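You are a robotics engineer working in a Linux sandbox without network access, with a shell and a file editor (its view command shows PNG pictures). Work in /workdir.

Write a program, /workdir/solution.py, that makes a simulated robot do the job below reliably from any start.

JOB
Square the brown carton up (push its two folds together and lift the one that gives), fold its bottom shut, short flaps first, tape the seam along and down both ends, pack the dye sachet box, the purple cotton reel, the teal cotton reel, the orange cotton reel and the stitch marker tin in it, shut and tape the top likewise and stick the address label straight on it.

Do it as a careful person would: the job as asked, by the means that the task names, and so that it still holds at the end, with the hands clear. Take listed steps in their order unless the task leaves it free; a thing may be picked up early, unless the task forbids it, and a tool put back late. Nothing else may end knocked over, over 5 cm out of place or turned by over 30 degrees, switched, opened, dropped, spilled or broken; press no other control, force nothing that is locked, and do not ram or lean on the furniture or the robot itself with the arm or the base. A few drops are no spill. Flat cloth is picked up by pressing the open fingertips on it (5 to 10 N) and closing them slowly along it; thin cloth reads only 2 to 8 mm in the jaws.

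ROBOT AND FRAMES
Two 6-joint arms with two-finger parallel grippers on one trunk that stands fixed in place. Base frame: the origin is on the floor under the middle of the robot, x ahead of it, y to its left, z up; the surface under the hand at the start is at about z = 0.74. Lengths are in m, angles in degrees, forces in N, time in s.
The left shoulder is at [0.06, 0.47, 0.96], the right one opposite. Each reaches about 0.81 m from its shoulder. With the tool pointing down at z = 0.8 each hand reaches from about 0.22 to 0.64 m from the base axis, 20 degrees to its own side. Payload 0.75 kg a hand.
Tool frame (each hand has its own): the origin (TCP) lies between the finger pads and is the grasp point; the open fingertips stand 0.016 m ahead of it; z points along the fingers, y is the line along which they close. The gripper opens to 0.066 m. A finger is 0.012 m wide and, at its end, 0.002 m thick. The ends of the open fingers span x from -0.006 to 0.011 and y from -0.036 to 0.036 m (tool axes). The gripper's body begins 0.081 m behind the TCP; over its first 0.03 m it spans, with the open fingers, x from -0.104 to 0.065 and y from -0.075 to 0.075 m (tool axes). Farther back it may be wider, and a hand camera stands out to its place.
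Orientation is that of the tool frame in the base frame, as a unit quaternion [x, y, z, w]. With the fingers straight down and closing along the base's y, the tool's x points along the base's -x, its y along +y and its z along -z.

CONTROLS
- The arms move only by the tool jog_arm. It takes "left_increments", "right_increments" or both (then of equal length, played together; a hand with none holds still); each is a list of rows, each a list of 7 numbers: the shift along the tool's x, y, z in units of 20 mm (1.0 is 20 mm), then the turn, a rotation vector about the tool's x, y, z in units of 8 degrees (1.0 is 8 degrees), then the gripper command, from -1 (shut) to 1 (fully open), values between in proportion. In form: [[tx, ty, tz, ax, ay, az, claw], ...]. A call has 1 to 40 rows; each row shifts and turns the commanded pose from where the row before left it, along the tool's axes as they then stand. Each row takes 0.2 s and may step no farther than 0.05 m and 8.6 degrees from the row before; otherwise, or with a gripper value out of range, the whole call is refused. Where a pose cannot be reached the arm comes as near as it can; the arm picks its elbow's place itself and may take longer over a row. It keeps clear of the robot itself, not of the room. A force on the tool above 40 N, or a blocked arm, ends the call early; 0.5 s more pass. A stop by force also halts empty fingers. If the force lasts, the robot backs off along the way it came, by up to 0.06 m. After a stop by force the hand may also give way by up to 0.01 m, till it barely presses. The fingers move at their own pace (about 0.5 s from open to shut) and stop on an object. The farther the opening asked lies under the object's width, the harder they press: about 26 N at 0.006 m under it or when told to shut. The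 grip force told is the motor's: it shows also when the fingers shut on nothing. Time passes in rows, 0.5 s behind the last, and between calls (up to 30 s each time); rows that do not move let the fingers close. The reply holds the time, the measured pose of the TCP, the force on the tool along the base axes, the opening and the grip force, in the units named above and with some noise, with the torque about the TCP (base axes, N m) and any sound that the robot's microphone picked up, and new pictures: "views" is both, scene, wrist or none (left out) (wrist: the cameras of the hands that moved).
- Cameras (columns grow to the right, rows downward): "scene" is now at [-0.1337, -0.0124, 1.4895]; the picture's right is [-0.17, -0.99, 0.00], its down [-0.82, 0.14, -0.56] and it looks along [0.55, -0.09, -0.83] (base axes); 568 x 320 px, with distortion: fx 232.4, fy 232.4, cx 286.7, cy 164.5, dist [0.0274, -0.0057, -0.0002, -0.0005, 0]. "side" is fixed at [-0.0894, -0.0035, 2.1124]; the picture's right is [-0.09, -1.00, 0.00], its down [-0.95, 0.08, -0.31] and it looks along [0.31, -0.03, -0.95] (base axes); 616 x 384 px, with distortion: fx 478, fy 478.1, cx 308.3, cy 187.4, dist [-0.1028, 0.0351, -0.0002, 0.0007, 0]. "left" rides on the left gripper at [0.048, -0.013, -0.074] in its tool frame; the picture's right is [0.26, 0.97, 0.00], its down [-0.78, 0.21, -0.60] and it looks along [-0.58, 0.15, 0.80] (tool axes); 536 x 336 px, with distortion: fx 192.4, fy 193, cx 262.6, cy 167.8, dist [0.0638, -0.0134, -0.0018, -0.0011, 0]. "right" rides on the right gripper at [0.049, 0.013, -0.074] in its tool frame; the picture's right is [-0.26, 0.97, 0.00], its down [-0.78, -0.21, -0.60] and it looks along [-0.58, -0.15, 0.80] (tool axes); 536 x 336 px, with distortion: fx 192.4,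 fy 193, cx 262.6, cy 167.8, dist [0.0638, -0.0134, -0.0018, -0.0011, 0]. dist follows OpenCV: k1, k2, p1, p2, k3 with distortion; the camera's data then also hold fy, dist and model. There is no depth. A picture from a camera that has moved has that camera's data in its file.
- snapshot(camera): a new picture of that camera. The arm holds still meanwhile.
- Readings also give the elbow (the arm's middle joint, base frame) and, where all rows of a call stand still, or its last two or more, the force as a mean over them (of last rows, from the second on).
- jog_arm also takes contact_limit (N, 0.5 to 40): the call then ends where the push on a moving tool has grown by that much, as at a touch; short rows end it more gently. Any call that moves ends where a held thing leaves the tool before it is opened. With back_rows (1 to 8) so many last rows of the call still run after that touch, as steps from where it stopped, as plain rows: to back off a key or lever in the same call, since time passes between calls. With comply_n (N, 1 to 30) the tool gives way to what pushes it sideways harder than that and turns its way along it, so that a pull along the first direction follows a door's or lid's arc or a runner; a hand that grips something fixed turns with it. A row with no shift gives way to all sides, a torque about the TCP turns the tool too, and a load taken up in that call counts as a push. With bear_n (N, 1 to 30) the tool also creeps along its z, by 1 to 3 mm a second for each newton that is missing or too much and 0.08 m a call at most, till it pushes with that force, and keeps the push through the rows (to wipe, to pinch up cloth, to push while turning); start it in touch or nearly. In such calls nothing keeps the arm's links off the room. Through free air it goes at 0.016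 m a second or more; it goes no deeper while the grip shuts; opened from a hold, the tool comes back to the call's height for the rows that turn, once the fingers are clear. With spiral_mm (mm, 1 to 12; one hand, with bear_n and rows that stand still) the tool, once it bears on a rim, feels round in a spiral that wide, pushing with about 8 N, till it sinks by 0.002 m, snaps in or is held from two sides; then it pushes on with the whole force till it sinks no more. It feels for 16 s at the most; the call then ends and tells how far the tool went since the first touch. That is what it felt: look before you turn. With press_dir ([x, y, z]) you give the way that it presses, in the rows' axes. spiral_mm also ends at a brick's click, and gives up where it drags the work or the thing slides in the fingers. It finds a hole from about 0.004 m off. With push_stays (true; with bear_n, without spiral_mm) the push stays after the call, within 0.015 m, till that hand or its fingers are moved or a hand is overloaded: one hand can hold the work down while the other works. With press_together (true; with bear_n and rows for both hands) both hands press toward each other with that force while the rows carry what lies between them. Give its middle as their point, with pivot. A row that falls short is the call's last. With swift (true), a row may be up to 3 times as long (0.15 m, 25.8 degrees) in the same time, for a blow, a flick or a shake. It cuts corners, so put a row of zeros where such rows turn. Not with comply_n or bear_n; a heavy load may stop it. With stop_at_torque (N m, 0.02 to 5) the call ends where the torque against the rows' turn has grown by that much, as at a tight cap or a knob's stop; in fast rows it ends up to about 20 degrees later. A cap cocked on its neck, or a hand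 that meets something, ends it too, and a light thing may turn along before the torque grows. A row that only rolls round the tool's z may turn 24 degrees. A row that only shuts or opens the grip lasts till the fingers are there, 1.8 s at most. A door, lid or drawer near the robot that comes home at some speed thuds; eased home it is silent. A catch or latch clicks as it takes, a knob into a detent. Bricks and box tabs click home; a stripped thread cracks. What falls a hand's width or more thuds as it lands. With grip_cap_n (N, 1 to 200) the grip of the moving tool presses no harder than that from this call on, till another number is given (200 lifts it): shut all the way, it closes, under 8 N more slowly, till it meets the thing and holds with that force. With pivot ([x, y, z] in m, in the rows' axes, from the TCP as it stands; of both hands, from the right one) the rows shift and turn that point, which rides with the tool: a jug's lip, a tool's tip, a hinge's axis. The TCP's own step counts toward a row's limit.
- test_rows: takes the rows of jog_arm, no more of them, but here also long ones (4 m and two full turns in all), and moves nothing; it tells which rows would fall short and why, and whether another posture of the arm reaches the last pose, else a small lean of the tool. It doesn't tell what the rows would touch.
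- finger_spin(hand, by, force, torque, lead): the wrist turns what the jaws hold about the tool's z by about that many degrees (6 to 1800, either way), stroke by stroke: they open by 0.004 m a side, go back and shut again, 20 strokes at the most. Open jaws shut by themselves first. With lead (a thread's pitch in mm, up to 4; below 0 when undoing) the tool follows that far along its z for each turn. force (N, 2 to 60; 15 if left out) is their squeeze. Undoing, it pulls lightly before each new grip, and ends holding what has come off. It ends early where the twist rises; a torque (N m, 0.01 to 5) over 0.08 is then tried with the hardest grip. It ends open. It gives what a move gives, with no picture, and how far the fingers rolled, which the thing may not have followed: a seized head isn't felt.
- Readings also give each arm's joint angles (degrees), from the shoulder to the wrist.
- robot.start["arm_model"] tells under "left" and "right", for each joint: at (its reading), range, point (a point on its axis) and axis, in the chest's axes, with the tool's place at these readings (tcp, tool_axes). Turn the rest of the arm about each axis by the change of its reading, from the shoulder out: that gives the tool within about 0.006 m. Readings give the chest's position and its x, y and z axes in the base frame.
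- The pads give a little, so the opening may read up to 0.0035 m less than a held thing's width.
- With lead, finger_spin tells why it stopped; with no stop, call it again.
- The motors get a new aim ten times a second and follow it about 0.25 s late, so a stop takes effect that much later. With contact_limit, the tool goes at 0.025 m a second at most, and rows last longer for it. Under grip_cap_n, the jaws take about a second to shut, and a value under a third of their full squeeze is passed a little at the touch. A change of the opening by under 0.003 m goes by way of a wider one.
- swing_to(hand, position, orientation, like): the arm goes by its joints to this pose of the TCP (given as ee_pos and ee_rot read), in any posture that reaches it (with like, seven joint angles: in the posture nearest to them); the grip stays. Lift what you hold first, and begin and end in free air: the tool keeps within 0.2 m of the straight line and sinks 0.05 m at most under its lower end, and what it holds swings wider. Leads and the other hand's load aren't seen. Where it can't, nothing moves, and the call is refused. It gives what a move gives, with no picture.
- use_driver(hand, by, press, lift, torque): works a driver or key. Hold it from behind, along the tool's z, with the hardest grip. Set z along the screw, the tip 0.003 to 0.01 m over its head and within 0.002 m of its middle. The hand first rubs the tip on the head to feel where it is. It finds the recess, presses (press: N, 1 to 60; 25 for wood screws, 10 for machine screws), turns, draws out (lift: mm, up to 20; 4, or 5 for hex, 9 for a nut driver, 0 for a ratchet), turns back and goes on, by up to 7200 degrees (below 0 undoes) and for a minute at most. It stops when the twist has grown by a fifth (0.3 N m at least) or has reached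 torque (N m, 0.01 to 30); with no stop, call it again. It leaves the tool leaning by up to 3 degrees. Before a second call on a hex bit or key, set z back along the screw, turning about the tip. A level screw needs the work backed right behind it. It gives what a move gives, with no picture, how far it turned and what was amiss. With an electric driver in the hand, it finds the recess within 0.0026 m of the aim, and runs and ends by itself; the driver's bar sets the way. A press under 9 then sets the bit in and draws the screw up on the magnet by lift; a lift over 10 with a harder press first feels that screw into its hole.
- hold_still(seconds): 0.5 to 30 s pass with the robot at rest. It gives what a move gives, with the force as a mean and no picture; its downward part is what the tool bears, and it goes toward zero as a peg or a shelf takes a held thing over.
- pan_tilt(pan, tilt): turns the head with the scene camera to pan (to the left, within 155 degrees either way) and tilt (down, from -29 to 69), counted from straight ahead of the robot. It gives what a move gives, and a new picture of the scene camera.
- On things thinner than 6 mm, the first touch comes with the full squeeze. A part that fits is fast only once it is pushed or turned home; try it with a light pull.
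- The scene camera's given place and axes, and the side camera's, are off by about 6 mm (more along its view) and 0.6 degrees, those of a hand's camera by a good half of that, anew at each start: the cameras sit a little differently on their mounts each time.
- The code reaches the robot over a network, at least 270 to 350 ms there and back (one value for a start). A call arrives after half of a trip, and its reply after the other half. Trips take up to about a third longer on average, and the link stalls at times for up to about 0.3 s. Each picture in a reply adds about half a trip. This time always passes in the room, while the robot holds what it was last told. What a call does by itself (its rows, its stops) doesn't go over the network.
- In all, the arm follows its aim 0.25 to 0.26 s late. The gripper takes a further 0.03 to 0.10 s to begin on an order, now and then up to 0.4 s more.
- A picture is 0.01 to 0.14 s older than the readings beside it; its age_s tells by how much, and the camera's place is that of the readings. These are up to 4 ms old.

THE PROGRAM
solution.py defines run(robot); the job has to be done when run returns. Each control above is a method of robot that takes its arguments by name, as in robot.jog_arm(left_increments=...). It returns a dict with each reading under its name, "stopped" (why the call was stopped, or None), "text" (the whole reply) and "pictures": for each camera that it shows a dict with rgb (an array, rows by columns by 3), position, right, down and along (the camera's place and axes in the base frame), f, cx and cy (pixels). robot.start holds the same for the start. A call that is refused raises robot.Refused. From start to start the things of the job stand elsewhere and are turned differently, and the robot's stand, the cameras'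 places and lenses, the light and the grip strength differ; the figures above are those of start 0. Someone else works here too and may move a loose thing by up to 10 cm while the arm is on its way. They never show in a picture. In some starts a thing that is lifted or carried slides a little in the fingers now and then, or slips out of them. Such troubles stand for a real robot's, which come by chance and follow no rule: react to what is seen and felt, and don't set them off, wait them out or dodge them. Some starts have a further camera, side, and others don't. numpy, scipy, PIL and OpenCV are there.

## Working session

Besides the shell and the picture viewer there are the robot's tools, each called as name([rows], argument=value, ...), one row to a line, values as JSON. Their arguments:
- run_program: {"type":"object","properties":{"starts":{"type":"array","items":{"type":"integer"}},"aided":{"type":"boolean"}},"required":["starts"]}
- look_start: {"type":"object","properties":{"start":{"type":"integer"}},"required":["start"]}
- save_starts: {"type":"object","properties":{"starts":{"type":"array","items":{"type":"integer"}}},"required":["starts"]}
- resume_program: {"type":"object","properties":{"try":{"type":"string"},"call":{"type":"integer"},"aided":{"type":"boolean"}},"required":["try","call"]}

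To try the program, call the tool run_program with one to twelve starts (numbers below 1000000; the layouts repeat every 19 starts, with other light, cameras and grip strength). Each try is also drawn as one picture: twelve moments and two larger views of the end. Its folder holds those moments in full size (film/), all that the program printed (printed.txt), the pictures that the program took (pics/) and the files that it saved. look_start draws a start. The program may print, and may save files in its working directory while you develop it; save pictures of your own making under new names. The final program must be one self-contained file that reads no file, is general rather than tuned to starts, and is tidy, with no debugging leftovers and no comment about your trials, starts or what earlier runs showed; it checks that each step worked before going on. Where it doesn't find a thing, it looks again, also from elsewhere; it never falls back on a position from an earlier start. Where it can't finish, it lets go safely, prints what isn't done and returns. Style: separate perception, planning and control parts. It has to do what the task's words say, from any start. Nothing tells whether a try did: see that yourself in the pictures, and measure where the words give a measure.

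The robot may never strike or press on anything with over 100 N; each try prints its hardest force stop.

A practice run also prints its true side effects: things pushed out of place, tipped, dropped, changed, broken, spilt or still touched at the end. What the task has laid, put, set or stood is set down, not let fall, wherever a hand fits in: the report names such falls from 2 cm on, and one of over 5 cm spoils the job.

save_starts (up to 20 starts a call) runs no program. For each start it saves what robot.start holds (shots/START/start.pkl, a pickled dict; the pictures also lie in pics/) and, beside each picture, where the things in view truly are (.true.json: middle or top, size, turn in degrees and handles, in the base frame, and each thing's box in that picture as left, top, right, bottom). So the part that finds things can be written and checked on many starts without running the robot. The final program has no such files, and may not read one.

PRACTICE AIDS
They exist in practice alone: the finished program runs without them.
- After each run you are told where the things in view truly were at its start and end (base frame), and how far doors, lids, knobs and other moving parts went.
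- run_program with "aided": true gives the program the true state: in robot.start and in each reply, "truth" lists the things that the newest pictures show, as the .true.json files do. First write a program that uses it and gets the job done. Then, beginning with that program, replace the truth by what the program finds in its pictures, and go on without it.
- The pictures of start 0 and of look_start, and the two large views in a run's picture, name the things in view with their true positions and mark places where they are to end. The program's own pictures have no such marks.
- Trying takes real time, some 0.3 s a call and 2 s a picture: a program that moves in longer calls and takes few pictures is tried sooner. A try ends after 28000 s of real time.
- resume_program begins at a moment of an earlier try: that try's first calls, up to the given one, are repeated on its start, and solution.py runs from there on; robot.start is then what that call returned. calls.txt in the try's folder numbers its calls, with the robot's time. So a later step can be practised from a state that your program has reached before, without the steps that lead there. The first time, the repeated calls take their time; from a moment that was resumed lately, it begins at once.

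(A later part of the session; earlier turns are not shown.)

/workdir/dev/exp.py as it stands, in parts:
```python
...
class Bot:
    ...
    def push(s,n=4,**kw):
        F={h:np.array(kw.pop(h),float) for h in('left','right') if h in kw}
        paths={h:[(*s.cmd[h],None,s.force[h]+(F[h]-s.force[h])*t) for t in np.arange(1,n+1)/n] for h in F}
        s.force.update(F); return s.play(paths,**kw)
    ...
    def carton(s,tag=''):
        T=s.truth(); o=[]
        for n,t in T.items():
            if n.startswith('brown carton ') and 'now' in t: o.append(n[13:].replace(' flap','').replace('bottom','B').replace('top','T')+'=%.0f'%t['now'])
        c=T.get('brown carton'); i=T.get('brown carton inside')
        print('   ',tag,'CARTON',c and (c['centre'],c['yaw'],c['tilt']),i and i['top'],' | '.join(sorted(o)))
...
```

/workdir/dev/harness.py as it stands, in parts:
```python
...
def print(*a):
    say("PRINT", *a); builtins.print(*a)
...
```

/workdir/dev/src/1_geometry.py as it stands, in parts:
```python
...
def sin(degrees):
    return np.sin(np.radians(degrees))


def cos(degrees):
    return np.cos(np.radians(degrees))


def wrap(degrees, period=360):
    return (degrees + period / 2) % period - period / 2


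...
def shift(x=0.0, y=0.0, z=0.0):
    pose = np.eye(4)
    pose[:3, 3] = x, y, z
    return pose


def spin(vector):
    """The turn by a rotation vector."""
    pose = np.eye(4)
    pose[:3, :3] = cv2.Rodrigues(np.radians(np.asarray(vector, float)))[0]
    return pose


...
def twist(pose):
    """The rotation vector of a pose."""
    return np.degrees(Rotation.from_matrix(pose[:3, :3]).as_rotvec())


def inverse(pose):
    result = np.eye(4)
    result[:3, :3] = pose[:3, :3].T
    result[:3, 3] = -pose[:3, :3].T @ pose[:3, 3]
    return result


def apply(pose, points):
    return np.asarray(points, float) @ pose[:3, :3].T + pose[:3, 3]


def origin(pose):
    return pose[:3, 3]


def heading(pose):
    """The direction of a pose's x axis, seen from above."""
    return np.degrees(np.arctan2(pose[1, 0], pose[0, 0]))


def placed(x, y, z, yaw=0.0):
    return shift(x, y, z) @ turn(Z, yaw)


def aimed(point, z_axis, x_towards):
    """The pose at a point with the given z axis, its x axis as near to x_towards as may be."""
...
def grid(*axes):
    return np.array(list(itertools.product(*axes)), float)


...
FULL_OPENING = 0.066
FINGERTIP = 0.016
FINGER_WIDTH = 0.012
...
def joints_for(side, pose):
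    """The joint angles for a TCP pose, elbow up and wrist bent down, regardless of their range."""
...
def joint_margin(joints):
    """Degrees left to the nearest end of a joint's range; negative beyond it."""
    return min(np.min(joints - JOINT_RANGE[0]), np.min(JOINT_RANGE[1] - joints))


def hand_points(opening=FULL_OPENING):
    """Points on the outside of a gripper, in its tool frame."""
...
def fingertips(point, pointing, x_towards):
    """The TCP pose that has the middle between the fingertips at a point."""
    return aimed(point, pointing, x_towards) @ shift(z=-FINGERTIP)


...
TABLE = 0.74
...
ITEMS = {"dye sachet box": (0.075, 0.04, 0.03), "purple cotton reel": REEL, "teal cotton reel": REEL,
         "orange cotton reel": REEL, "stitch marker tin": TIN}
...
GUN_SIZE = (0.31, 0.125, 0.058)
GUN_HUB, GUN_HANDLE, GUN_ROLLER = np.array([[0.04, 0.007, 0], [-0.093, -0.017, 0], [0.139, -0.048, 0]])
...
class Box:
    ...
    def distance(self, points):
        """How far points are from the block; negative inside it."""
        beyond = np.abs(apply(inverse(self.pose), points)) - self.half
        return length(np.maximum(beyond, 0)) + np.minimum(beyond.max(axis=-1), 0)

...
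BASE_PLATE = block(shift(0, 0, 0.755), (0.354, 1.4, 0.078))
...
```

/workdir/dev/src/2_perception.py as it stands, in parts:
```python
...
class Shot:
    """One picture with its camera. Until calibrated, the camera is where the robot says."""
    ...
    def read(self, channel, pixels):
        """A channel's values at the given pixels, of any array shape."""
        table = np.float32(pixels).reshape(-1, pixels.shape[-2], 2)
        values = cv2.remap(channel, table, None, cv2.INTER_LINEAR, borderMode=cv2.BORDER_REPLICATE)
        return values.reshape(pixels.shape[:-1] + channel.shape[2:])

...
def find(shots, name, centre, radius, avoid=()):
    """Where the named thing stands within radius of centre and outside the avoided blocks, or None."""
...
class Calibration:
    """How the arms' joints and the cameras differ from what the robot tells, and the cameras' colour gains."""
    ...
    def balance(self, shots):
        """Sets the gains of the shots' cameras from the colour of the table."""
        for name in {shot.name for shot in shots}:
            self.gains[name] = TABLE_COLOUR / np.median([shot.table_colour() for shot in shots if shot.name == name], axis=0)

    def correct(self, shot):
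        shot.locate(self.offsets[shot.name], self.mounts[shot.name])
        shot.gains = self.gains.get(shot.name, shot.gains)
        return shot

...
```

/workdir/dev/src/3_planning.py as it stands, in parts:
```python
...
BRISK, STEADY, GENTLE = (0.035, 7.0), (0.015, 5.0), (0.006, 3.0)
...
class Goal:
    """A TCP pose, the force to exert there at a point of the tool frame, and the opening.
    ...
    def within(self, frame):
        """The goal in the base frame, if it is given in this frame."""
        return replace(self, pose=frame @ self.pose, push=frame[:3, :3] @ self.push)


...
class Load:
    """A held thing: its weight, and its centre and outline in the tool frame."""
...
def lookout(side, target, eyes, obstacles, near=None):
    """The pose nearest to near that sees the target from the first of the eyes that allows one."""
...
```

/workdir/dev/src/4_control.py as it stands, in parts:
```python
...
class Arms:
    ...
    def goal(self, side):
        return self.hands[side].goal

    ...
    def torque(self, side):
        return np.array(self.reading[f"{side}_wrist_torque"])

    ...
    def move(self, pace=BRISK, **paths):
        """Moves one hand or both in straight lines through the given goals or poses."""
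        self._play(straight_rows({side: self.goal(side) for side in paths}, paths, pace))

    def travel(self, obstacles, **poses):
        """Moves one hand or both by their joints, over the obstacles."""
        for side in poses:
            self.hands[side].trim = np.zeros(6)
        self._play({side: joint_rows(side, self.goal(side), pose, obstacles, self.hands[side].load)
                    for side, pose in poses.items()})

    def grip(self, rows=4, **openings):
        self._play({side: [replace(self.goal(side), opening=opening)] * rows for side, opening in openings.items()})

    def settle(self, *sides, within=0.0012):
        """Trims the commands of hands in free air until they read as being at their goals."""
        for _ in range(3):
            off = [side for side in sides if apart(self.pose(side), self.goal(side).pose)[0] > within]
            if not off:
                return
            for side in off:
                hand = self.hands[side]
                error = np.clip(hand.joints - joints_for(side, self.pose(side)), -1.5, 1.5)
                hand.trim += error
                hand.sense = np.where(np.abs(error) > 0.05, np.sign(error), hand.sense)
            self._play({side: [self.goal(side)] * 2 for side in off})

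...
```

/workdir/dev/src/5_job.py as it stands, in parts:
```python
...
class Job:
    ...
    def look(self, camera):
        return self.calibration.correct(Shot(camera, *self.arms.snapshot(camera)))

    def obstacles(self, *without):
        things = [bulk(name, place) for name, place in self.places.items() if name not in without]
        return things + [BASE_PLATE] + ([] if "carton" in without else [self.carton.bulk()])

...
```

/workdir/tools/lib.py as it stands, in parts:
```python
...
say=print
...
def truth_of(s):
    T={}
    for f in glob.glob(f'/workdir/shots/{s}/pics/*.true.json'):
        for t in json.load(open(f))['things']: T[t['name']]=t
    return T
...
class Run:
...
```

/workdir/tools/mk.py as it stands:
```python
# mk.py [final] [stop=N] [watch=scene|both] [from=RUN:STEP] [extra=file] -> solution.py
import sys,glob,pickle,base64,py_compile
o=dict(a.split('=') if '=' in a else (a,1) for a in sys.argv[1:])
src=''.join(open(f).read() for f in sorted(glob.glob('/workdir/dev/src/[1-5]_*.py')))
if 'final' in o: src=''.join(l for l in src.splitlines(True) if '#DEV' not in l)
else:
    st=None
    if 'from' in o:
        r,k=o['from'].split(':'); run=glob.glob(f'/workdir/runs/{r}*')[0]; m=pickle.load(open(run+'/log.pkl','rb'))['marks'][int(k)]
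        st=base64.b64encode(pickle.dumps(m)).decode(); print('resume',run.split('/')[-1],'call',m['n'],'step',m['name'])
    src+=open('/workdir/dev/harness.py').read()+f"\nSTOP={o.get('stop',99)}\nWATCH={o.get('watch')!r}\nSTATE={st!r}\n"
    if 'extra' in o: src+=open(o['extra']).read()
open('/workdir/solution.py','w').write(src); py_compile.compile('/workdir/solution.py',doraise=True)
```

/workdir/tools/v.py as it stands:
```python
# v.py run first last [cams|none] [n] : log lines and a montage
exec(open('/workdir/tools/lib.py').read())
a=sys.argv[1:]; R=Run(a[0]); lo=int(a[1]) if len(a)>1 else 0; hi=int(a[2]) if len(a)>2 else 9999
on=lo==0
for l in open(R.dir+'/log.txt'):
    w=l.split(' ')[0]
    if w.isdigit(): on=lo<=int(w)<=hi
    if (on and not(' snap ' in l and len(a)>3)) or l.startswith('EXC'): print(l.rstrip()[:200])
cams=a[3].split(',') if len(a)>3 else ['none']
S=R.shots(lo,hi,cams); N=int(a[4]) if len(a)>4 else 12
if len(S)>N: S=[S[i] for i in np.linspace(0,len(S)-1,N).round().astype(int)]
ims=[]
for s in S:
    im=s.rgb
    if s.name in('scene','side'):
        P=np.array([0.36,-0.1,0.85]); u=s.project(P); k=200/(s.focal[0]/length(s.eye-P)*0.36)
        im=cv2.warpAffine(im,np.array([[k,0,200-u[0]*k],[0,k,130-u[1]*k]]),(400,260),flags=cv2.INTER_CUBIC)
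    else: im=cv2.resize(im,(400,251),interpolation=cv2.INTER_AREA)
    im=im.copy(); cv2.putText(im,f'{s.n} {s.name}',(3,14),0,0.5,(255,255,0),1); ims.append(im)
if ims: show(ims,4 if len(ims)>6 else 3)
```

```bash
cd /workdir && python3 tools/v.py - 0 999 scene 16
```

```text
== 1 square (call 43)
45 t99 approach:1232 jog_ | l [0.438 0.088 0.762] e[-1  0  1] r0.2 | r [ 0.438 -0.33   0.761] e[0 2 0] r0.3
      TRUE in [0.397, -0.045, 0.818] yaw -90.0 tilt 0 bW=178 lW=2
46 t101 approach:1233 jog_ | r [ 0.438 -0.333  0.76 ] e[ 0 -1 -1] r0.1
47 t102 approach:1233 jog_ | r [ 0.438 -0.331  0.764] e[0 1 3] r0.1
48 t104 approach:1233 jog_ | r [ 0.437 -0.332  0.758] e[-1 -1 -3] r0.5
49 t110 square:1291 jog_ | l [0.435 0.07  0.759] e[-3 -5  2] r0.3 F[12 -4 -8] T0.32 | r [ 0.436 -0.288  0.842] e[-2  3  0] r0.3 F[ 0 -6 -4] T0.37
      TRUE in [0.396, -0.048, 0.82] yaw -90.0 tilt 1 bW=144 lW=36
   gap -0.0081
50 t119 square:1293 jog_ | l [0.437 0.04  0.863] e[ -1 -50 102] r35.0 | r [ 0.439 -0.169  0.898] e[  1  28 -12] r20.1
      TRUE in [0.398, -0.109, 0.866] yaw -90.0 tilt 33 bW=53 lW=127
51 t124 square:1293 jog_ | l [0.44  0.089 0.765] e[ 2 -2  5] r0.8 | r [ 0.439 -0.199  0.908] e[ 1 -1 -1] r0.2
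      TRUE in [0.4, -0.051, 0.818] yaw -90.0 tilt 0 bW=101 lW=79
52 t126 square:1294 jog_ | l [0.441 0.108 0.814] e[ 3 -1  4] r0.6 | r [ 0.438 -0.216  0.959] e[ 0 -1 -1] r0.1
      TRUE in [0.4, -0.051, 0.818] yaw -90.0 tilt 0 bW=101 lW=79 rW=79
      confirm 0.001333124215809285 271 0.9609929078014184
   carton [ 0.4407 -0.0681  0.8167] -90.4 79.5 [ 0.  0. -0.  0.]
== 2 stand (call 56)
58 t137 approach:1232 jog_ | l [0.443 0.076 0.825] e[ 1 -1  1] r0.2 | r [ 0.44  -0.213  0.824] e[1 0 0] r0.2
59 t138 approach:1233 jog_ | l [0.442 0.078 0.822] e[ 0  1 -2] r0.4
60 t140 approach:1233 jog_ | l [0.442 0.077 0.825] e[0 0 0] r0.5
61 t141 approach:1233 jog_ | r [ 0.44  -0.213  0.827] e[0 0 3] r0.2
62 t144 turn_over:1301 jog_ | l [0.442 0.06  0.846] e[ 0 -2  2] r0.3 F[ 8  1 -8] T0.28 | r [ 0.44  -0.198  0.844] e[1 0 0] r0.5 F[ 9 -2 -8] T0.35
      TRUE in [0.401, -0.051, 0.838] yaw -90.0 tilt 1 bW=101 lW=79 rW=79
   gap -0.0019
63 t153 turn_over:1303 jog_ | l [0.334 0.099 0.979] e[48  0 97] r14.6 F[0 3 0] T0.11 | r [ 0.343 -0.159  0.978] e[48  0 96] r14.4 F[ 3 -5 -1] T0.24
      TRUE in [0.325, -0.03, 1.022] yaw -89.0 tilt 74 bW=89 lW=91 rW=91
64 t156 turn_over:1303 jog_ | l [0.284 0.099 0.882] e[-1  0  1] r0.5 F[-4 10  7] T0.30 | r [ 0.293 -0.16   0.881] e[-2 -1 -1] r0.5 F[-4 -9  4] T0.42
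      TRUE in [0.287, -0.03, 0.928] yaw -89.0 tilt 89 bW=89 lW=91 rW=91
   gap 0.0006
65 t162 turn_over:1305 jog_ | l [0.283 0.144 0.929] e[-1  0  3] r0.4 | r [ 0.296 -0.205  0.927] e[ 0 -1  0] r0.3
      TRUE in [0.285, -0.024, 0.908] yaw -89.0 tilt 88 lW=85 rW=85
      TRUE in [0.285, -0.024, 0.908] yaw -89.0 tilt 88 bW=95 lW=85 rW=85
      confirm 0.006206819075436724 167 0.9382022471910112
   carton [ 0.2805 -0.0324  0.8665] -87.9 84.8 [0. 1. 3. 1.]
== 3 short (call 69)
71 t172 approach:1232 jog_ | l [0.282 0.154 0.974] e[ 1  1 -1] r0.3 o0.0581 | r [ 0.295 -0.215  0.974] e[0 2 0] r0.1 o0.0581
      TRUE in [0.285, -0.024, 0.908] yaw -89.0 tilt 88 lW=85 rW=85
72 t174 approach:1233 jog_ | l [0.281 0.152 0.975] e[0 0 1] r0.3 o0.0581 | r [ 0.296 -0.218  0.975] e[ 2 -1  0] r0.1 o0.0581
73 t175 approach:1233 jog_ | r [ 0.294 -0.218  0.975] e[-1 -1  0] r0.2 o0.0581
74 t176 approach:1233 jog_ | l [0.281 0.154 0.97 ] e[ 0  1 -4] r0.4 o0.0581
75 t181 fold_short_flaps:1317 jog_ | l [0.282 0.07  0.91 ] e[-2 -5  2] r0.8 o0.0586 | r [ 0.291 -0.138  0.912] e[-1  2  4] r1.2 o0.0583
      TRUE in [0.282, -0.029, 0.909] yaw -89.0 tilt 86 bW=93 lB=117 lW=87 rB=113 rW=87
76 t185 fold_short_flaps:1318 jog_ | l [0.285 0.075 0.908] e[ 1 -1  0] r0.7 o0.0049 | r [ 0.294 -0.145  0.91 ] e[ 3 -5  3] r1.1 o0.0046
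      TRUE in [0.288, -0.033, 0.908] yaw -89.0 tilt 88 bW=90 lB=172 lW=90 rB=172 rT=2 rW=90
77 t191 fold_short_flaps:1321 jog_ | l [ 0.243 -0.003  0.911] e[-3 -1  3] r0.4 o0.0049 | r [ 0.424 -0.129  0.912] e[ 1 -3  5] r0.8 o0.0043
      TRUE in [0.336, -0.07, 0.911] yaw -37.0 tilt 90 bW=88 lB=172 lW=92 rB=172 rW=92
78 t196 fold_short_flaps:1322 jog_ | l [0.202 0.028 1.034] e[-1  0  0] r0.3 o0.0502 | r [ 0.464 -0.157  1.035] e[-1 -1  0] r0.6 o0.0497
      TRUE in [0.335, -0.068, 0.911] yaw -36.0 tilt 90 bW=90 lB=104 lW=90 rB=104 rW=90
      confirm 0.002131131164463388 209 0.9858490566037735
   carton [ 0.3287 -0.07    0.8665] -35.7 88.9 [-0. 98. -0. 98.]
== 4 long (call 82)
84 t208 approach:1232 jog_ | l [0.395 0.024 0.984] e[-1  0  1] r0.2 | r [ 0.265 -0.161  0.987] e[ 1 -1 -1] r0.4
85 t209 approach:1233 jog_ | l [0.398 0.025 0.982] e[ 1  1 -1] r0.3 | r [ 0.265 -0.159  0.988] e[1 1 0] r0.2
86 t210 approach:1233 jog_ | l [0.395 0.024 0.983] e[-1  0  0] r0.4 | r [ 0.264 -0.16   0.987] e[0 0 0] r0.4
87 t218 fold_long_flaps:1330 jog_ | l [ 0.346 -0.045  0.934] e[-2 -1  2] r0.7 F[ 2 -1 10] T0.30 | r [ 0.312 -0.092  0.935] e[ 0  0 -1] r0.2 F[1 1 9] T0.23
      TRUE in [0.337, -0.067, 0.911] yaw -35.0 tilt 90 bB=91 bW=92 fB=89 lB=104 lW=88 rB=104 rW=88
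88 t221 fold_long_flaps:1331 jog_ | l [0.392 0.019 1.04 ] e[0 0 4] r0.4 | r [ 0.268 -0.155  1.041] e[ 0 -1  1] r0.4
      TRUE in [0.337, -0.067, 0.911] yaw -36.0 tilt 90 bB=47 bW=93 fB=45 lB=104 lW=87 rB=104 rW=87
      confirm 0.0011635423400129282 251 0.98046875
   carton [ 0.3348 -0.0708  0.8665] -35.4 86.4 [46. 98. 48. 98.]
== 5 end (call 92)
```

```bash
cd /workdir
cat > /tmp/a.py <<'E'
exec(open('/workdir/tools/lib.py').read())
L={}
for k in range(19):
    d=pickle.load(open(f'/workdir/shots/{k}/start.pkl','rb')); s=Shot('scene',d['pictures']['scene']); cal=Calibration(); cal.balance([s]); cal.correct(s)
    T=truth_of(k); i=T['brown carton inside']; y=i['top'][1]
    g=find([s],'tape gun',(0.42,y-0.42),0.2); lf=find([s],'leaflet',(0.55,y-0.07),0.15)
    P={n:placed(*T[n]['centre'][:2],TABLE,T[n]['yaw']) for n in ITEMS}; t=T['address label']; P['address label']=placed(*t['centre'][:2],TABLE,t['yaw']+90); P['tape gun']=g; P['leaflet']=lf
    L[k]=dict(bed=placed(*i['top'][:2],TABLE,i['yaw'])@shift(0,0.045),places=P)
    o=f"{k} gun {origin(g)[:2].round(2)} {heading(g):.0f} leaflet {origin(lf)[:2].round(2)} {heading(lf):.0f}"
    for b in (15,28,44):
        p=g@shift(z=0.029)@aimed((-0.055,-0.017,-0.008),sin(b)*X-cos(b)*Z,X); q=joints_for('right',p)
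        o+=f" | {b}: m{joint_margin(q):.0f} q3 {q[2]:.0f} q6 {q[5]:.0f} plate {BASE_PLATE.distance(apply(p,hand_points())).min():.3f}"
    print(o)
pickle.dump(L,open('/workdir/dev/layouts.pkl','wb'))
E
python3 /tmp/a.py
```

```text
0 gun [ 0.49 -0.58] 11 leaflet [ 0.55 -0.25] -1 | 15: m17 q3 117 q6 126 plate 0.133 | 28: m10 q3 125 q6 74 plate 0.105 | 44: m25 q3 131 q6 24 plate 0.090
1 gun [ 0.36 -0.38] 15 leaflet [ 0.56 -0.14] 0 | 15: m-6 q3 150 q6 163 plate 0.012 | 28: m-6 q3 159 q6 1 plate -0.000 | 44: m-7 q3 165 q6 -1 plate -0.036
2 gun [ 0.38 -0.48] 14 leaflet [ 0.55 -0.15] 2 | 15: m1 q3 148 q6 103 plate 0.025 | 28: m12 q3 155 q6 16 plate 0.007 | 44: m14 q3 160 q6 -5 plate -0.023
3 gun [ 0.37 -0.64] 9 leaflet [ 0.55 -0.31] 0 | 15: m13 q3 134 q6 95 plate 0.015 | 28: m17 q3 139 q6 46 plate 0.003 | 44: m32 q3 142 q6 16 plate -0.031
4 gun [ 0.46 -0.6 ] 4 leaflet [ 0.58 -0.31] 0 | 15: m12 q3 126 q6 127 plate 0.095 | 28: m8 q3 133 q6 58 plate 0.065 | 44: m27 q3 140 q6 14 plate 0.049
5 gun [ 0.44 -0.66] 16 leaflet [ 0.51 -0.32] -1 | 15: m22 q3 116 q6 102 plate 0.088 | 28: m21 q3 121 q6 67 plate 0.059 | 44: m32 q3 125 q6 34 plate 0.045
6 gun [ 0.4  -0.55] 0 leaflet [ 0.5 -0.2] 4 | 15: m2 q3 141 q6 123 plate 0.043 | 28: m9 q3 149 q6 23 plate 0.012 | 44: m19 q3 155 q6 -1 plate -0.007
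7 gun [ 0.4  -0.52] 12 leaflet [ 0.57 -0.12] 2 | 15: m5 q3 140 q6 110 plate 0.050 | 28: m11 q3 147 q6 31 plate 0.019 | 44: m22 q3 152 q6 2 plate 0.002
8 gun [ 0.4  -0.45] 7 leaflet [ 0.59 -0.19] 0 | 15: m-1 q3 145 q6 146 plate 0.047 | 28: m9 q3 153 q6 8 plate 0.015 | 44: m5 q3 160 q6 -2 plate -0.002
9 gun [ 0.37 -0.46] 10 leaflet [ 0.56 -0.12] -1 | 15: m-3 q3 150 q6 110 plate 0.017 | 28: m13 q3 158 q6 7 plate 0.004 | 44: m10 q3 164 q6 -6 plate -0.032
10 gun [ 0.42 -0.58] 10 leaflet [ 0.6  -0.26] 0 | 15: m10 q3 133 q6 111 plate 0.064 | 28: m11 q3 139 q6 47 plate 0.031 | 44: m30 q3 144 q6 11 plate 0.015
11 gun [ 0.44 -0.56] 18 leaflet [ 0.51 -0.26] 9 | 15: m14 q3 127 q6 110 plate 0.091 | 28: m13 q3 134 q6 56 plate 0.061 | 44: m30 q3 138 q6 19 plate 0.046
12 gun [ 0.36 -0.53] 2 leaflet [ 0.53 -0.24] 4 | 15: m-0 q3 150 q6 98 plate 0.006 | 28: m13 q3 157 q6 12 plate -0.007 | 44: m12 q3 162 q6 -7 plate -0.038
13 gun [ 0.38 -0.7 ] 12 leaflet [ 0.55 -0.38] -2 | 15: m21 q3 122 q6 92 plate 0.038 | 28: m23 q3 126 q6 58 plate 0.034 | 44: m35 q3 128 q6 30 plate 0.033
14 gun [ 0.41 -0.52] -2 leaflet [ 0.6  -0.19] 1 | 15: m-0 q3 142 q6 145 plate 0.050 | 28: m8 q3 151 q6 12 plate 0.018 | 44: m8 q3 158 q6 -1 plate 0.001
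15 gun [ 0.48 -0.47] 7 leaflet [ 0.66 -0.12] 0 | 15: m7 q3 128 q6 156 plate 0.117 | 28: m1 q3 137 q6 36 plate 0.089 | 44: m10 q3 145 q6 4 plate 0.073
16 gun [ 0.35 -0.66] 24 leaflet [ 0.51 -0.33] 3 | 15: m22 q3 127 q6 78 plate 0.034 | 28: m27 q3 129 q6 49 plate 0.033 | 44: m35 q3 128 q6 28 plate 0.020
17 gun [ 0.46 -0.58] -5 leaflet [ 0.58 -0.24] -2 | 15: m7 q3 130 q6 147 plate 0.093 | 28: m3 q3 138 q6 39 plate 0.062 | 44: m17 q3 146 q6 5 plate 0.046
18 gun [ 0.38 -0.53] 15 leaflet [ 0.54 -0.16] -7 | 15: m6 q3 144 q6 95 plate 0.026 | 28: m13 q3 150 q6 28 plate 0.007 | 44: m20 q3 154 q6 1 plate -0.022
```

```bash
cd /workdir && cat >> dev/src/3_planning.py <<'E'


# ---- Taping --------------------------------------------------------------------------
# The right hand draws the gun from the carton's +x end to its -x end.

GUN_WEIGHT, GUN_CENTRE = 4.5, np.array([0.03, 0.0, 0.0])


def handle_grip(slant, way=1):
    """The TCP's pose in the gun's frame, the fingers slanted towards the roller; way turns the hand round."""
    return aimed((-0.055, GUN_HANDLE[1], -0.008), sin(slant) * X - cos(slant) * Z, way * X)


def lying_gun(place):
    return place @ shift(z=GUN_SIZE[2] / 2)


def gun_load(grip):
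    corners = grid((-1, 0, 1), (-1, 1), (-1, 1)) * GUN_SIZE / 2
    return Load(GUN_WEIGHT, apply(inverse(grip), GUN_CENTRE), apply(inverse(grip), corners))


def roller_goal(rim, grip, along, height, lean, push=(0.0, 0.0), aside=0.0):
    """The roller's axle across the seam; the handle leans forward from upright; push is along and up."""
    gun = aimed((along, aside, height), -Y, sin(lean) * X - cos(lean) * Z) @ shift(*-GUN_ROLLER)
    return Goal(gun @ grip, np.array([push[0], 0, push[1]]), apply(inverse(grip), GUN_ROLLER)).within(rim)


def press_goal(rim, point, inward, lean, force):
    """The open fingertips side by side on the shut flaps."""
    pose = fingertips(point + FINGER_WIDTH / 2 * sin(lean) * Z, sin(lean) * inward - cos(lean) * Z, -inward)
    return Goal(pose, -force * Z, FINGERTIP * Z, FULL_OPENING).within(rim)


def seam_hold(rim):
    """Holds both long flaps down near the end where the tape finishes."""
    return [press_goal(rim, np.array([-0.075, 0, height]), X, 45, force)
            for height, force in ((0.1, 0), (0.06, 0), (0.0, 16))]


def side_hold(rim):
    """Holds the carton beside the gun's way."""
    return [press_goal(rim, np.array([-0.01, aside, height]), -Y, 50, force)
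            for aside, height, force in ((0.09, 0.05, 0), (0.06, 0.015, 0), (0.06, 0.0, 15))]
E
cat > dev/x1.py <<'E'
def true_gun(job):
    g = {t["name"]: t for t in job.arms.robot.last.get("truth", [])}.get("red tape gun")
    if not g: return None
    d = np.array(g["handles"][0]) - g["centre"]; G0 = job.arms.pose("right") @ inverse(job.grip)
    def res(x):
        G = spin(x) @ G0
        return np.r_[(G[:3, :3] @ [-0.0934, -0.017, 0] - d) * 1000, np.degrees(np.arccos(np.clip(G[2, 2], -1, 1))) - g["tilt"], wrap(heading(G) - g["yaw"]) * np.hypot(G[0, 0], G[1, 0]) * 0.5]
    G = spin(least_squares(res, np.zeros(3) + 0.1).x) @ G0; G[:3, 3] = np.array(g["centre"]) + GAUGE
    return G
GAUGE = np.array([-0.003, -0.003, 0])
def state(job, tag):
    job.look("right"); G = true_gun(job)
    if G is None: say("   >>", tag, "no truth"); return job.grip
    L = inverse(job.carton.rim) @ G; grip = inverse(G) @ job.arms.pose("right")
    say("   >>", tag, "roller", np.round(apply(L, GUN_ROLLER) * 1000).astype(int), "lean %.1f" % np.degrees(np.arctan2(L[0, 0], -L[2, 0])), "g", np.round(np.degrees(L[[0, 2], 2])),
        "slip", np.round((origin(grip) - origin(job.grip)) * 1000).astype(int), np.round(twist(grip @ inverse(job.grip))).astype(int), "T", np.round(job.carton.rim[:3, :3].T @ job.arms.torque("right"), 2), job.arms.sounds)
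    job.arms.sounds.clear()
    return grip
def take(job):
    arms = job.arms; job.grip = handle_grip(44); gun = lying_gun(job.places.pop("tape gun")); pose = gun @ job.grip
    job.travel(right=shift(z=0.1) @ pose); job.look("right")
    arms.move(STEADY, right=[shift(z=0.02) @ pose]); arms.move(GENTLE, right=pose); arms.grip(right=0.0); state(job, "grip")
    arms.hands["right"].load = gun_load(job.grip)
    arms.move(GENTLE, right=shift(z=0.04) @ pose); arms.move(STEADY, right=shift(z=0.15) @ pose); state(job, "lift")
    rim = job.carton.rim
    job.travel(right=roller_goal(rim, job.grip, 0.1, 0.03, 10, aside=-0.17).pose); job.grip = state(job, "hover")
    arms.hands["right"].load = gun_load(job.grip)
    hub = apply(arms.pose("right") @ inverse(job.grip), GUN_HUB)
    job.travel(left=lookout("left", hub, [hub + (0.0, 0.25, 0.05), hub + (-0.03, 0.3, 0.05)], job.obstacles(), arms.goal("left").pose)); job.look("left"); job.look("scene")
    hold = seam_hold(rim); job.travel(left=hold[0].pose); arms.move(STEADY, left=hold[1])
    arms.move(STEADY, right=[roller_goal(rim, job.grip, 0.16, 0.0, 0, aside=-0.12), roller_goal(rim, job.grip, 0.15, -0.04, 0)])
    arms.move(GENTLE, left=hold[2]); job.look("left"); job.look("scene"); state(job, "ready")
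Job.steps = (lambda old: lambda s: old(s) + [("take", lambda: take(s))])(Job.steps)
E
sed -i 's/def settle(self, \*sides, within=0.0012)/def settle(self, *sides, within=0.0025)/' dev/src/4_control.py
python3 tools/mk.py from=047:5 extra=dev/x1.py; python3 - <<'E'
exec(open('/workdir/tools/lib.py').read())
R=Run('047'); j=R.job; g=handle_grip(44)
print(joints_for('right',lying_gun(j.places['tape gun'])@g).round())
for w in((.1,.03,10,(0,0),-.17),(.15,-.04,0),(.11,.014,15),(0,.014,25),(-.11,.014,40),(-.128,-.05,48)): print(joints_for('right',roller_goal(j.carton.rim,g,*w).pose).round())
E
```

```text
resume 047_start15 call 92 step end
[-11.  26. 147. 155.  38.   4.]
[ 34. -32. 115.  10.  51. -27.]
[ 28.   6.  91.  28.  43. -40.]
[ 47.  -2.  91.  -7.  43. -11.]
[ 74.   2.  90. -40.  53.  23.]
[ 96.  21.  71. -57.  75.  33.]
[101.  32.  71. -64.  77.  41.]
```

resume_program(try="047_start15", call=92, aided=true)

```text
start 15: the program ran to its end; ended at 271 s after 21 calls; force stops 0; side effects: yarn carton back bottom is still touched; yarn carton front bottom is still touched; yarn gun is still touched; picture: runs/048_start15/film.png
truly, at the start (base frame, m): brown carton middle [0.442, -0.045, 0.742], turned -90.0 degrees; dye sachet box middle [0.449, 0.183, 0.755], turned 10.0 degrees; brown carton inside top [0.397, -0.045, 0.818], turned -90.0 degrees; purple cotton reel middle [0.362, 0.306, 0.761], turned -159.0 degrees; teal cotton reel middle [0.337, 0.23, 0.761], turned -80.0 degrees; orange cotton reel middle [0.479, 0.308, 0.761], turned -128.0 degrees; stitch marker tin middle [0.38, 0.399, 0.753], turned 77.0 degrees; address label middle [0.562, 0.23, 0.815], turned -90.0 degrees; brown carton left bottom flap middle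 [0.357, -0.01, 0.748], turned to 0.0 degrees (shut 90.0, open 0.0); brown carton front bottom flap middle [0.353, -0.045, 0.742], turned to 0.0 degrees (shut 90.0, open 0.0); brown carton left wall middle [0.442, -0.01, 0.748], turned to 2.0 degrees (shut 90.0, open 0.0); brown carton back bottom flap middle [0.353, -0.195, 0.751], turned to 0.0 degrees (shut 90.0, open 0.0); brown carton left top flap middle [0.527, -0.01, 0.748], turned to 0.0 degrees (shut 90.0, open 0.0); brown carton back wall middle [0.442, -0.195, 0.751], turned to 178.0 degrees (shut 90.0, open 0.0); brown carton front top flap middle [0.531, -0.045, 0.742], turned to 0.0 degrees (shut 90.0, open 0.0); brown carton back top flap middle [0.531, -0.195, 0.751], turned to 0.0 degrees (shut 90.0, open 0.0)
truly, at the end (base frame, m): brown carton middle [0.291, -0.13, 0.867], turned -36.0 degrees; dye sachet box middle [0.449, 0.184, 0.755], turned 10.0 degrees; brown carton inside top [0.336, -0.067, 0.911], turned -36.0 degrees; purple cotton reel middle [0.362, 0.306, 0.761], turned -159.0 degrees; teal cotton reel middle [0.337, 0.23, 0.761], turned -80.0 degrees; orange cotton reel middle [0.479, 0.308, 0.761], turned -128.0 degrees; stitch marker tin middle [0.38, 0.399, 0.753], turned 77.0 degrees; address label middle [0.562, 0.23, 0.815], turned -90.0 degrees; brown carton left bottom flap middle [0.277, -0.027, 0.904], turned to 104.2 degrees (shut 90.0, open 0.0); brown carton left wall middle [0.248, -0.004, 0.866], turned to 87.4 degrees (shut 90.0, open 0.0); red tape gun middle [0.502, -0.181, 1.022], turned 21.0 degrees; brown carton front bottom flap middle [0.313, -0.099, 0.917], turned to 90.7 degrees (shut 90.0, open 0.0); brown carton back bottom flap middle [0.363, -0.04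, 0.917], turned to 90.7 degrees (shut 90.0, open 0.0); brown carton back wall middle [0.386, -0.009, 0.867], turned to 92.6 degrees (shut 90.0, open 0.0); brown carton left top flap middle [0.248, -0.004, 0.781], turned to -0.3 degrees (shut 90.0, open 0.0); brown carton right bottom flap middle [0.4, -0.112, 0.905], turned to 104.1 degrees (shut 90.0, open 0.0)
truly, parts that move: brown carton left bottom flap turns from 90 (shut) to 0 (open) degrees: 0 at the start, 0 to 172 on the way, 104.2 at the end; brown carton front bottom flap turns from 90 (shut) to 0 (open) degrees: 0 at the start, -0.3 to 90.7 on the way, 90.7 at the end; brown carton left wall turns from 90 (shut) to 0 (open) degrees: 2 at the start, 2 to 126.7 on the way, 87.4 at the end; brown carton back bottom flap turns from 90 (shut) to 0 (open) degrees: 0 at the start, -0.1 to 90.7 on the way, 90.7 at the end; brown carton left top flap turns from 90 (shut) to 0 (open) degrees: 0 at the start, -0.3 to 0 on the way, -0.3 at the end; brown carton back wall turns from 90 (shut) to 0 (open) degrees: 178 at the start, 53.3 to 178 on the way, 92.6 at the end; brown carton front top flap turns from 90 (shut) to 0 (open) degrees: 0 at the start, 0 to 1.9 on the way, 1.7 at the end; brown carton back top flap turns from 90 (shut) to 0 (open) degrees: 0 at the start, 0 to 3.2 on the way, 0.1 at the end
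```

```bash
cd /workdir && python3 tools/v.py - 0 999 scene,left,right 12
```

```text
== 5 take (call 92)
95 t236 take:1487 jog_ | r [ 0.412 -0.487  0.78 ] e[-2 -3 -1] r0.5
96 t238 take:1487 jog_ | r [ 0.413 -0.487  0.759] e[ 0 -2 -2] r0.4
97 t240 take:1487 jog_ | r [ 0.415 -0.486  0.759] e[ 1 -2 -2] r0.4 o0.0216
   >> grip roller [ 466 -173 -150] lean 90.0 g [ 0. 57.] slip [-3  3 -2] [0 0 0] T [ 0.34 -0.31 -0.06] []
99 t243 take:1489 jog_ | r [ 0.414 -0.487  0.799] e[ 0 -2 -2] r0.5 o0.0216
100 t246 take:1489 jog_ | r [ 0.414 -0.487  0.91 ] e[ 1 -3 -1] r0.7 o0.0216
   >> lift roller [ 464 -173  -19] lean 81.4 g [ 3. 57.] slip [-2  2 -2] [ 1 -6 -1] T [-0.4   0.03 -0.23] []
   >> hover roller [ 105 -152   26] lean 9.9 g [ 1. -6.] slip [-1 -3 -2] [ 0 -6  0] T [-0.12  0.27  0.05] []
108 t262 take:1495 jog_ | l [ 0.263 -0.021  0.996] e[-1  0  2] r0.3
109 t266 take:1496 jog_ | r [ 0.486 -0.166  1.075] e[0 0 1] r0.4 o0.0216
110 t269 take:1497 jog_ | l [ 0.264 -0.02   0.935] e[-1  0  1] r0.4 F[-1  2 19] T0.14
   >> ready roller [153   1 -36] lean 0.6 g [ 1. -0.] slip [2 0 0] [1 0 0] T [ 0.25 -0.02 -0.07] []
== 6 end (call 113)
```

View /workdir/view/a.png

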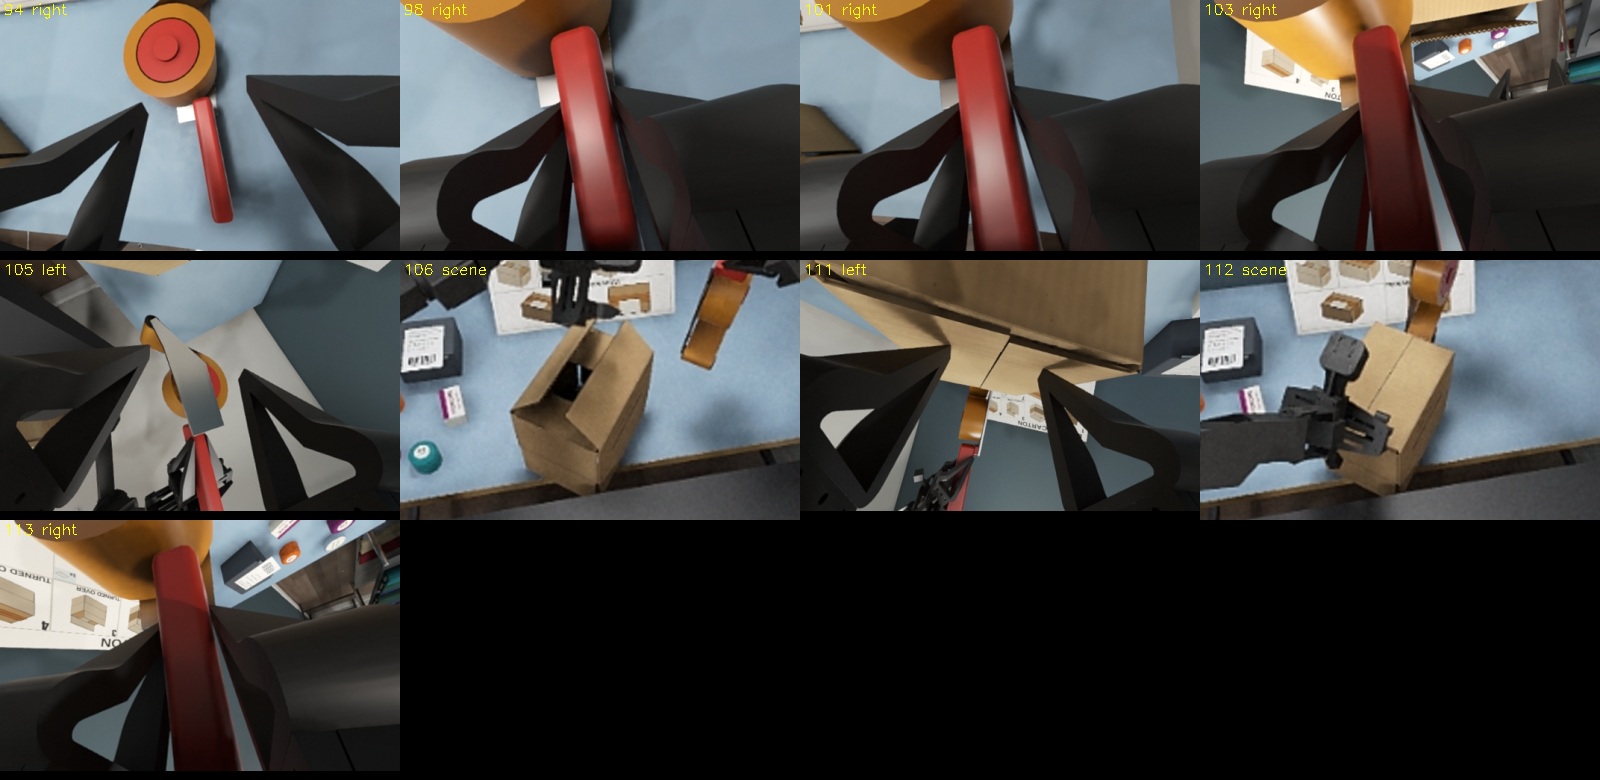

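```bash
cd /workdir && cat > dev/x2.py <<'E'
exec_src = None
E
cat dev/x1.py > dev/x2.py; cat >> dev/x2.py <<'E'
def go(job, tag, *stages, pace=GENTLE):
    job.arms.move(pace, right=[roller_goal(job.carton.rim, job.grip, *s) for s in stages]); state(job, tag)
def tape1(job):
    arms = job.arms; rim = job.carton.rim
    go(job, "touch", (0.135, -0.045, -4), (0.128, -0.045, -4, (-4, 0)))
    go(job, "press", (0.128, -0.045, -4, (-9, 0)))
    go(job, "up", (0.128, -0.025, -4, (-9, 0)))
    go(job, "up", (0.128, -0.003, -4, (-9, 0)))
    go(job, "corner", (0.126, 0.008, -2, (-7, -2)), (0.120, 0.015, 3, (-4, -6)))
    go(job, "corner", (0.108, 0.015, 8, (-1, -10)))
    go(job, "top", (0.06, 0.015, 18, (-1, -11)))
    go(job, "top", (0.01, 0.015, 22, (-1, -11))); job.look("left"); job.look("scene")
    up = seam_hold(rim)[1]
    arms.move(STEADY, left=[replace(up, pose=shift(*rim[:3, :3] @ (-0.02, 0, 0)) @ up.pose)] + side_hold(rim)); state(job, "held"); job.look("left"); job.look("scene")
def tape2(job):
    arms = job.arms; rim = job.carton.rim
    go(job, "top", (-0.05, 0.015, 30, (-1, -11)))
    go(job, "top", (-0.105, 0.015, 40, (-1, -11)))
    go(job, "corner", (-0.118, 0.013, 45, (2, -9)), (-0.126, 0.005, 50, (6, -5)))
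    go(job, "corner", (-0.128, -0.008, 52, (9, -1))); job.look("left"); job.look("scene")
    go(job, "down", (-0.128, -0.03, 52, (9, -1)))
    go(job, "down", (-0.128, -0.052, 52, (9, -1))); job.look("left"); job.look("scene")
    go(job, "cut", (-0.128, -0.052, 40, (9, -1)))
    go(job, "cut", (-0.130, -0.054, 30, (9, -1))); job.look("left"); job.look("scene")
    go(job, "off", (-0.15, -0.054, 30))
    go(job, "off", (-0.17, -0.04, 35)); job.look("left"); job.look("scene")
Job.steps = (lambda old: lambda s: old(s) + [("tape1", lambda: tape1(s)), ("tape2", lambda: tape2(s))])(Job.steps)
E
python3 tools/mk.py from=048:6 extra=dev/x2.py
cat >> tools/v.py <<'E'
E
sed -i 's/if (on and not(. snap . in l and len(a)>3))/if (on and not(" snap " in l and len(a)>3) and not (os.environ.get("Q") and l[0].isdigit()))/' tools/v.py; grep -n "environ" tools/v.py
```

```text
resume 048_start15 call 113 step end
8:    if (on and not(" snap " in l and len(a)>3) and not (os.environ.get("Q") and l[0].isdigit())) or l.startswith('EXC'): print(l.rstrip()[:200])
```

resume_program(try="048_start15", call=113, aided=true)

```text
start 15: the program ran to its end; ended at 335 s after 50 calls; force stops 0; side effects: yarn carton back bottom is still touched; yarn gun is still touched; picture: runs/049_start15/film.png
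truly, at the start (base frame, m): brown carton middle [0.442, -0.045, 0.742], turned -90.0 degrees; dye sachet box middle [0.449, 0.183, 0.755], turned 10.0 degrees; brown carton inside top [0.397, -0.045, 0.818], turned -90.0 degrees; purple cotton reel middle [0.362, 0.306, 0.761], turned -159.0 degrees; teal cotton reel middle [0.337, 0.23, 0.761], turned -80.0 degrees; orange cotton reel middle [0.479, 0.308, 0.761], turned -128.0 degrees; stitch marker tin middle [0.38, 0.399, 0.753], turned 77.0 degrees; address label middle [0.562, 0.23, 0.815], turned -90.0 degrees; brown carton left bottom flap middle [0.357, -0.01, 0.748], turned to 0.0 degrees (shut 90.0, open 0.0); brown carton front bottom flap middle [0.353, -0.045, 0.742], turned to 0.0 degrees (shut 90.0, open 0.0); brown carton left wall middle [0.442, -0.01, 0.748], turned to 2.0 degrees (shut 90.0, open 0.0); brown carton back bottom flap middle [0.353, -0.195, 0.751], turned to 0.0 degrees (shut 90.0, open 0.0); brown carton left top flap middle [0.527, -0.01, 0.748], turned to 0.0 degrees (shut 90.0, open 0.0); brown carton back wall middle [0.442, -0.195, 0.751], turned to 178.0 degrees (shut 90.0, open 0.0); brown carton front top flap middle [0.531, -0.045, 0.742], turned to 0.0 degrees (shut 90.0, open 0.0); brown carton back top flap middle [0.531, -0.195, 0.751], turned to 0.0 degrees (shut 90.0, open 0.0)
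truly, at the end (base frame, m): brown carton middle [0.292, -0.127, 0.866], turned -36.0 degrees; dye sachet box middle [0.449, 0.184, 0.755], turned 10.0 degrees; brown carton inside top [0.337, -0.065, 0.911], turned -36.0 degrees; purple cotton reel middle [0.362, 0.306, 0.761], turned -159.0 degrees; teal cotton reel middle [0.337, 0.23, 0.761], turned -80.0 degrees; orange cotton reel middle [0.479, 0.308, 0.761], turned -128.0 degrees; stitch marker tin middle [0.38, 0.399, 0.753], turned 77.0 degrees; address label middle [0.562, 0.23, 0.815], turned -90.0 degrees; brown carton back bottom flap middle [0.365, -0.038, 0.917], turned to 90.7 degrees (shut 90.0, open 0.0); brown carton back wall middle [0.387, -0.007, 0.866], turned to 92.6 degrees (shut 90.0, open 0.0); red tape gun middle [0.164, 0.044, 1.019], turned -46.0 degrees; brown carton left bottom flap middle [0.278, -0.025, 0.904], turned to 104.2 degrees (shut 90.0, open 0.0); brown carton front bottom flap middle [0.314, -0.096, 0.917], turned to 90.6 degrees (shut 90.0, open 0.0); brown carton right bottom flap middle [0.401, -0.11, 0.904], turned to 104.0 degrees (shut 90.0, open 0.0); brown carton left wall middle [0.249, -0.002, 0.866], turned to 87.4 degrees (shut 90.0, open 0.0); brown carton left top flap middle [0.249, -0.001, 0.781], turned to -0.3 degrees (shut 90.0, open 0.0)
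truly, parts that move: brown carton left bottom flap turns from 90 (shut) to 0 (open) degrees: 0 at the start, 0 to 104.2 on the way, 104.2 at the end; brown carton front bottom flap turns from 90 (shut) to 0 (open) degrees: 0 at the start, 0 to 90.7 on the way, 90.6 at the end; brown carton left wall turns from 90 (shut) to 0 (open) degrees: 2 at the start, 2 to 87.4 on the way, 87.4 at the end; brown carton back bottom flap turns from 90 (shut) to 0 (open) degrees: 0 at the start, 0 to 90.7 on the way, 90.7 at the end; brown carton left top flap turns from 90 (shut) to 0 (open) degrees: 0 at the start, -0.3 to 0 on the way, -0.3 at the end; brown carton back wall turns from 90 (shut) to 0 (open) degrees: 178 at the start, 92.6 to 178 on the way, 92.6 at the end; brown carton front top flap turns from 90 (shut) to 0 (open) degrees: 0 at the start, 0 to 0 on the way, 0 at the end; brown carton back top flap turns from 90 (shut) to 0 (open) degrees: 0 at the start, 0 to 0 on the way, 0 at the end
```

```bash
cd /workdir && python3 tools/v.py - 0 999 scene,left 12
```

```text
== 6 tape1 (call 113)
114 t272 go:1500 jog_ | r [ 0.481 -0.16   1.065] e[ 2  0 -2] r0.2 F[16  4 -2] T0.38 o0.0219
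   >> touch roller [131  -2 -46] lean -3.3 g [ 4. -0.] slip [ 1  1 -1] [ 4  0 -1] T [-0.15 -0.32  0.14] []
116 t274 go:1500 jog_ | r [ 0.472 -0.152  1.065] e[-7  9 -1] r1.6 F[18  4 -1] T0.88 o0.0230
    TEXT heard: rip
   >> press roller [129   3 -49] lean 0.1 g [-0. -0.] slip [0 1 0] [ 0  0 -6] T [-0.24 -0.83  0.12] ['rip']
118 t276 go:1500 jog_ | r [ 0.472 -0.15   1.085] e[-7 10 -1] r1.8 F[ 7 -2 -9] T0.79 o0.0230
    TEXT heard: rip
   >> up roller [128   3 -28] lean -0.2 g [ 2. -0.] slip [0 2 0] [ 2  0 -6] T [ 0.24 -0.75 -0.09] ['rip']
120 t278 go:1500 jog_ | r [ 0.471 -0.15   1.108] e[-8 11  0] r1.6 F[  3  -3 -10] T0.86 o0.0230
    TEXT heard: rip
   >> up roller [129   3  -6] lean 0.5 g [ 1. -0.] slip [0 2 0] [ 1  0 -6] T [ 0.3  -0.8  -0.12] ['rip']
122 t281 go:1500 jog_ | r [ 0.45  -0.136  1.122] e[-3  6 -9] r1.6 F[14  8  1] T0.14 o0.0227
   >> corner roller [127   3   6] lean 7.2 g [-4.  0.] slip [0 0 0] [-4  0 -6] T [-0.12 -0.01  0.06] []
124 t284 go:1500 jog_ | r [ 0.434 -0.128  1.115] e[  4  -3 -16] r2.1 F[12  8  0] T0.14 o0.0224
   >> corner roller [127  -7   0] lean 12.2 g [1. 2.] slip [ 0  1 -1] [ 1  0 -4] T [-0.11  0.04  0.07] []
126 t288 go:1500 jog_ | r [ 0.385 -0.095  1.114] e[ 22 -17 -14] r4.9 F[11  1  1] T1.14 o0.0232
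   >> top roller [123 -14   9] lean 28.1 g [1. 4.] slip [-2  0 -1] [ 1  0 -6] T [ 0.11 -1.12  0.13] []
128 t291 go:1500 jog_ | r [ 0.311 -0.04   1.118] e[ 0  1 -8] r1.1 F[-3 -9 -4] T0.26 o0.0243
    TEXT heard: rip
   >> top roller [ 37 -25  17] lean 29.4 g [ 5. 10.] slip [-3 -1 -1] [ 8  6 -7] T [ 0.12 -0.14  0.19] ['rip']
132 t301 tape1:1512 jog_ | l [ 0.367 -0.007  0.935] e[-1 -1  1] r0.7 F[ 5 -4 19] T0.34
   >> held roller [ 34 -24  17] lean 29.0 g [3. 9.] slip [-2 -1 -1] [ 7  6 -7] T [ 0.13 -0.17  0.12] []
== 7 tape2 (call 135)
136 t306 go:1500 jog_ | r [0.239 0.01  1.108] e[-1  1 -8] r1.2 F[  0 -11  -3] T0.23 o0.0240
    TEXT heard: snap
   >> top roller [-29 -24  17] lean 36.1 g [2. 9.] slip [-3 -2  0] [ 7  6 -7] T [ 0.09 -0.08  0.19] ['snap']
138 t310 go:1500 jog_ | r [0.167 0.059 1.092] e[-3  0 -9] r1.8 F[  2 -14  -4] T0.15 o0.0238
   >> top roller [-90 -21  17] lean 44.9 g [-1.  7.] slip [-3 -3  1] [ 4  5 -6] T [-0.   -0.03  0.15] []
140 t314 go:1500 jog_ | r [0.154 0.083 1.07 ] e[23 -4  0] r2.7 F[  3 -16  -4] T0.17 o0.0224
   >> corner roller [-90 -16  17] lean 54.6 g [-5.  6.] slip [-5 -2  1] [ 2  6 -2] T [-0.03  0.04  0.16] []
142 t316 go:1500 jog_ | r [0.158 0.084 1.06 ] e[33 -7  7] r4.6 F[ 0 -3  1] T0.12 o0.0221
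   >> corner roller [-77 -11  17] lean 58.6 g [-5.  6.] slip [-6 -2  1] [ 2  5 -2] T [-0.06 -0.08  0.07] []
146 t319 go:1500 jog_ | r [0.159 0.086 1.042] e[34 -5 12] r7.0 F[-1  3  7] T0.88 o0.0232
    TEXT heard: rip
   >> down roller [-67 -14  15] lean 64.2 g [-5.  8.] slip [-6 -1  0] [ 2  7 -5] T [-0.26 -0.82 -0.18] ['rip']
148 t321 go:1500 jog_ | r [0.161 0.086 1.022] e[36 -5 14] r8.8 F[1 4 8] T1.24 o0.0251
   >> down roller [-56 -24  18] lean 71.4 g [-5. 16.] slip [-5  0  1] [  9  10 -10] T [-0.36 -1.19 -0.05] []
152 t325 go:1500 jog_ | r [0.19  0.063 1.049] e[38 -9 15] r8.1 F[ 0 17  5] T1.07 o0.0259
   >> cut roller [-39 -39  20] lean 61.4 g [-3. 21.] slip [-5 -2 -1] [ 13  15 -11] T [-0.25 -1.04 -0.04] []
154 t327 go:1500 jog_ | r [0.213 0.045 1.06 ] e[ 38 -10  12] r8.5 F[ 0 14  4] T0.89 o0.0262
   >> cut roller [-39 -76  21] lean 53.6 g [-6. 29.] slip [-4  0 -1] [ 13  26 -10] T [-0.37 -0.81  0.01] []
158 t330 go:1500 jog_ | r [0.156 0.068 1.051] e[-2  1  3] r0.8 o0.0219
    TEXT heard: snap
   >> off roller [-160  -28  -56] lean 25.4 g [2. 7.] slip [-5 -5 -6] [6 6 4] T [0.28 0.23 0.11] ['snap']
160 t333 go:1500 jog_ | r [0.131 0.087 1.057] e[2 0 2] r0.9 o0.0219
   >> off roller [-178  -27  -43] lean 30.3 g [1. 7.] slip [-4 -4 -7] [5 6 4] T [0.1  0.54 0.13] []
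== 8 end (call 163)
```

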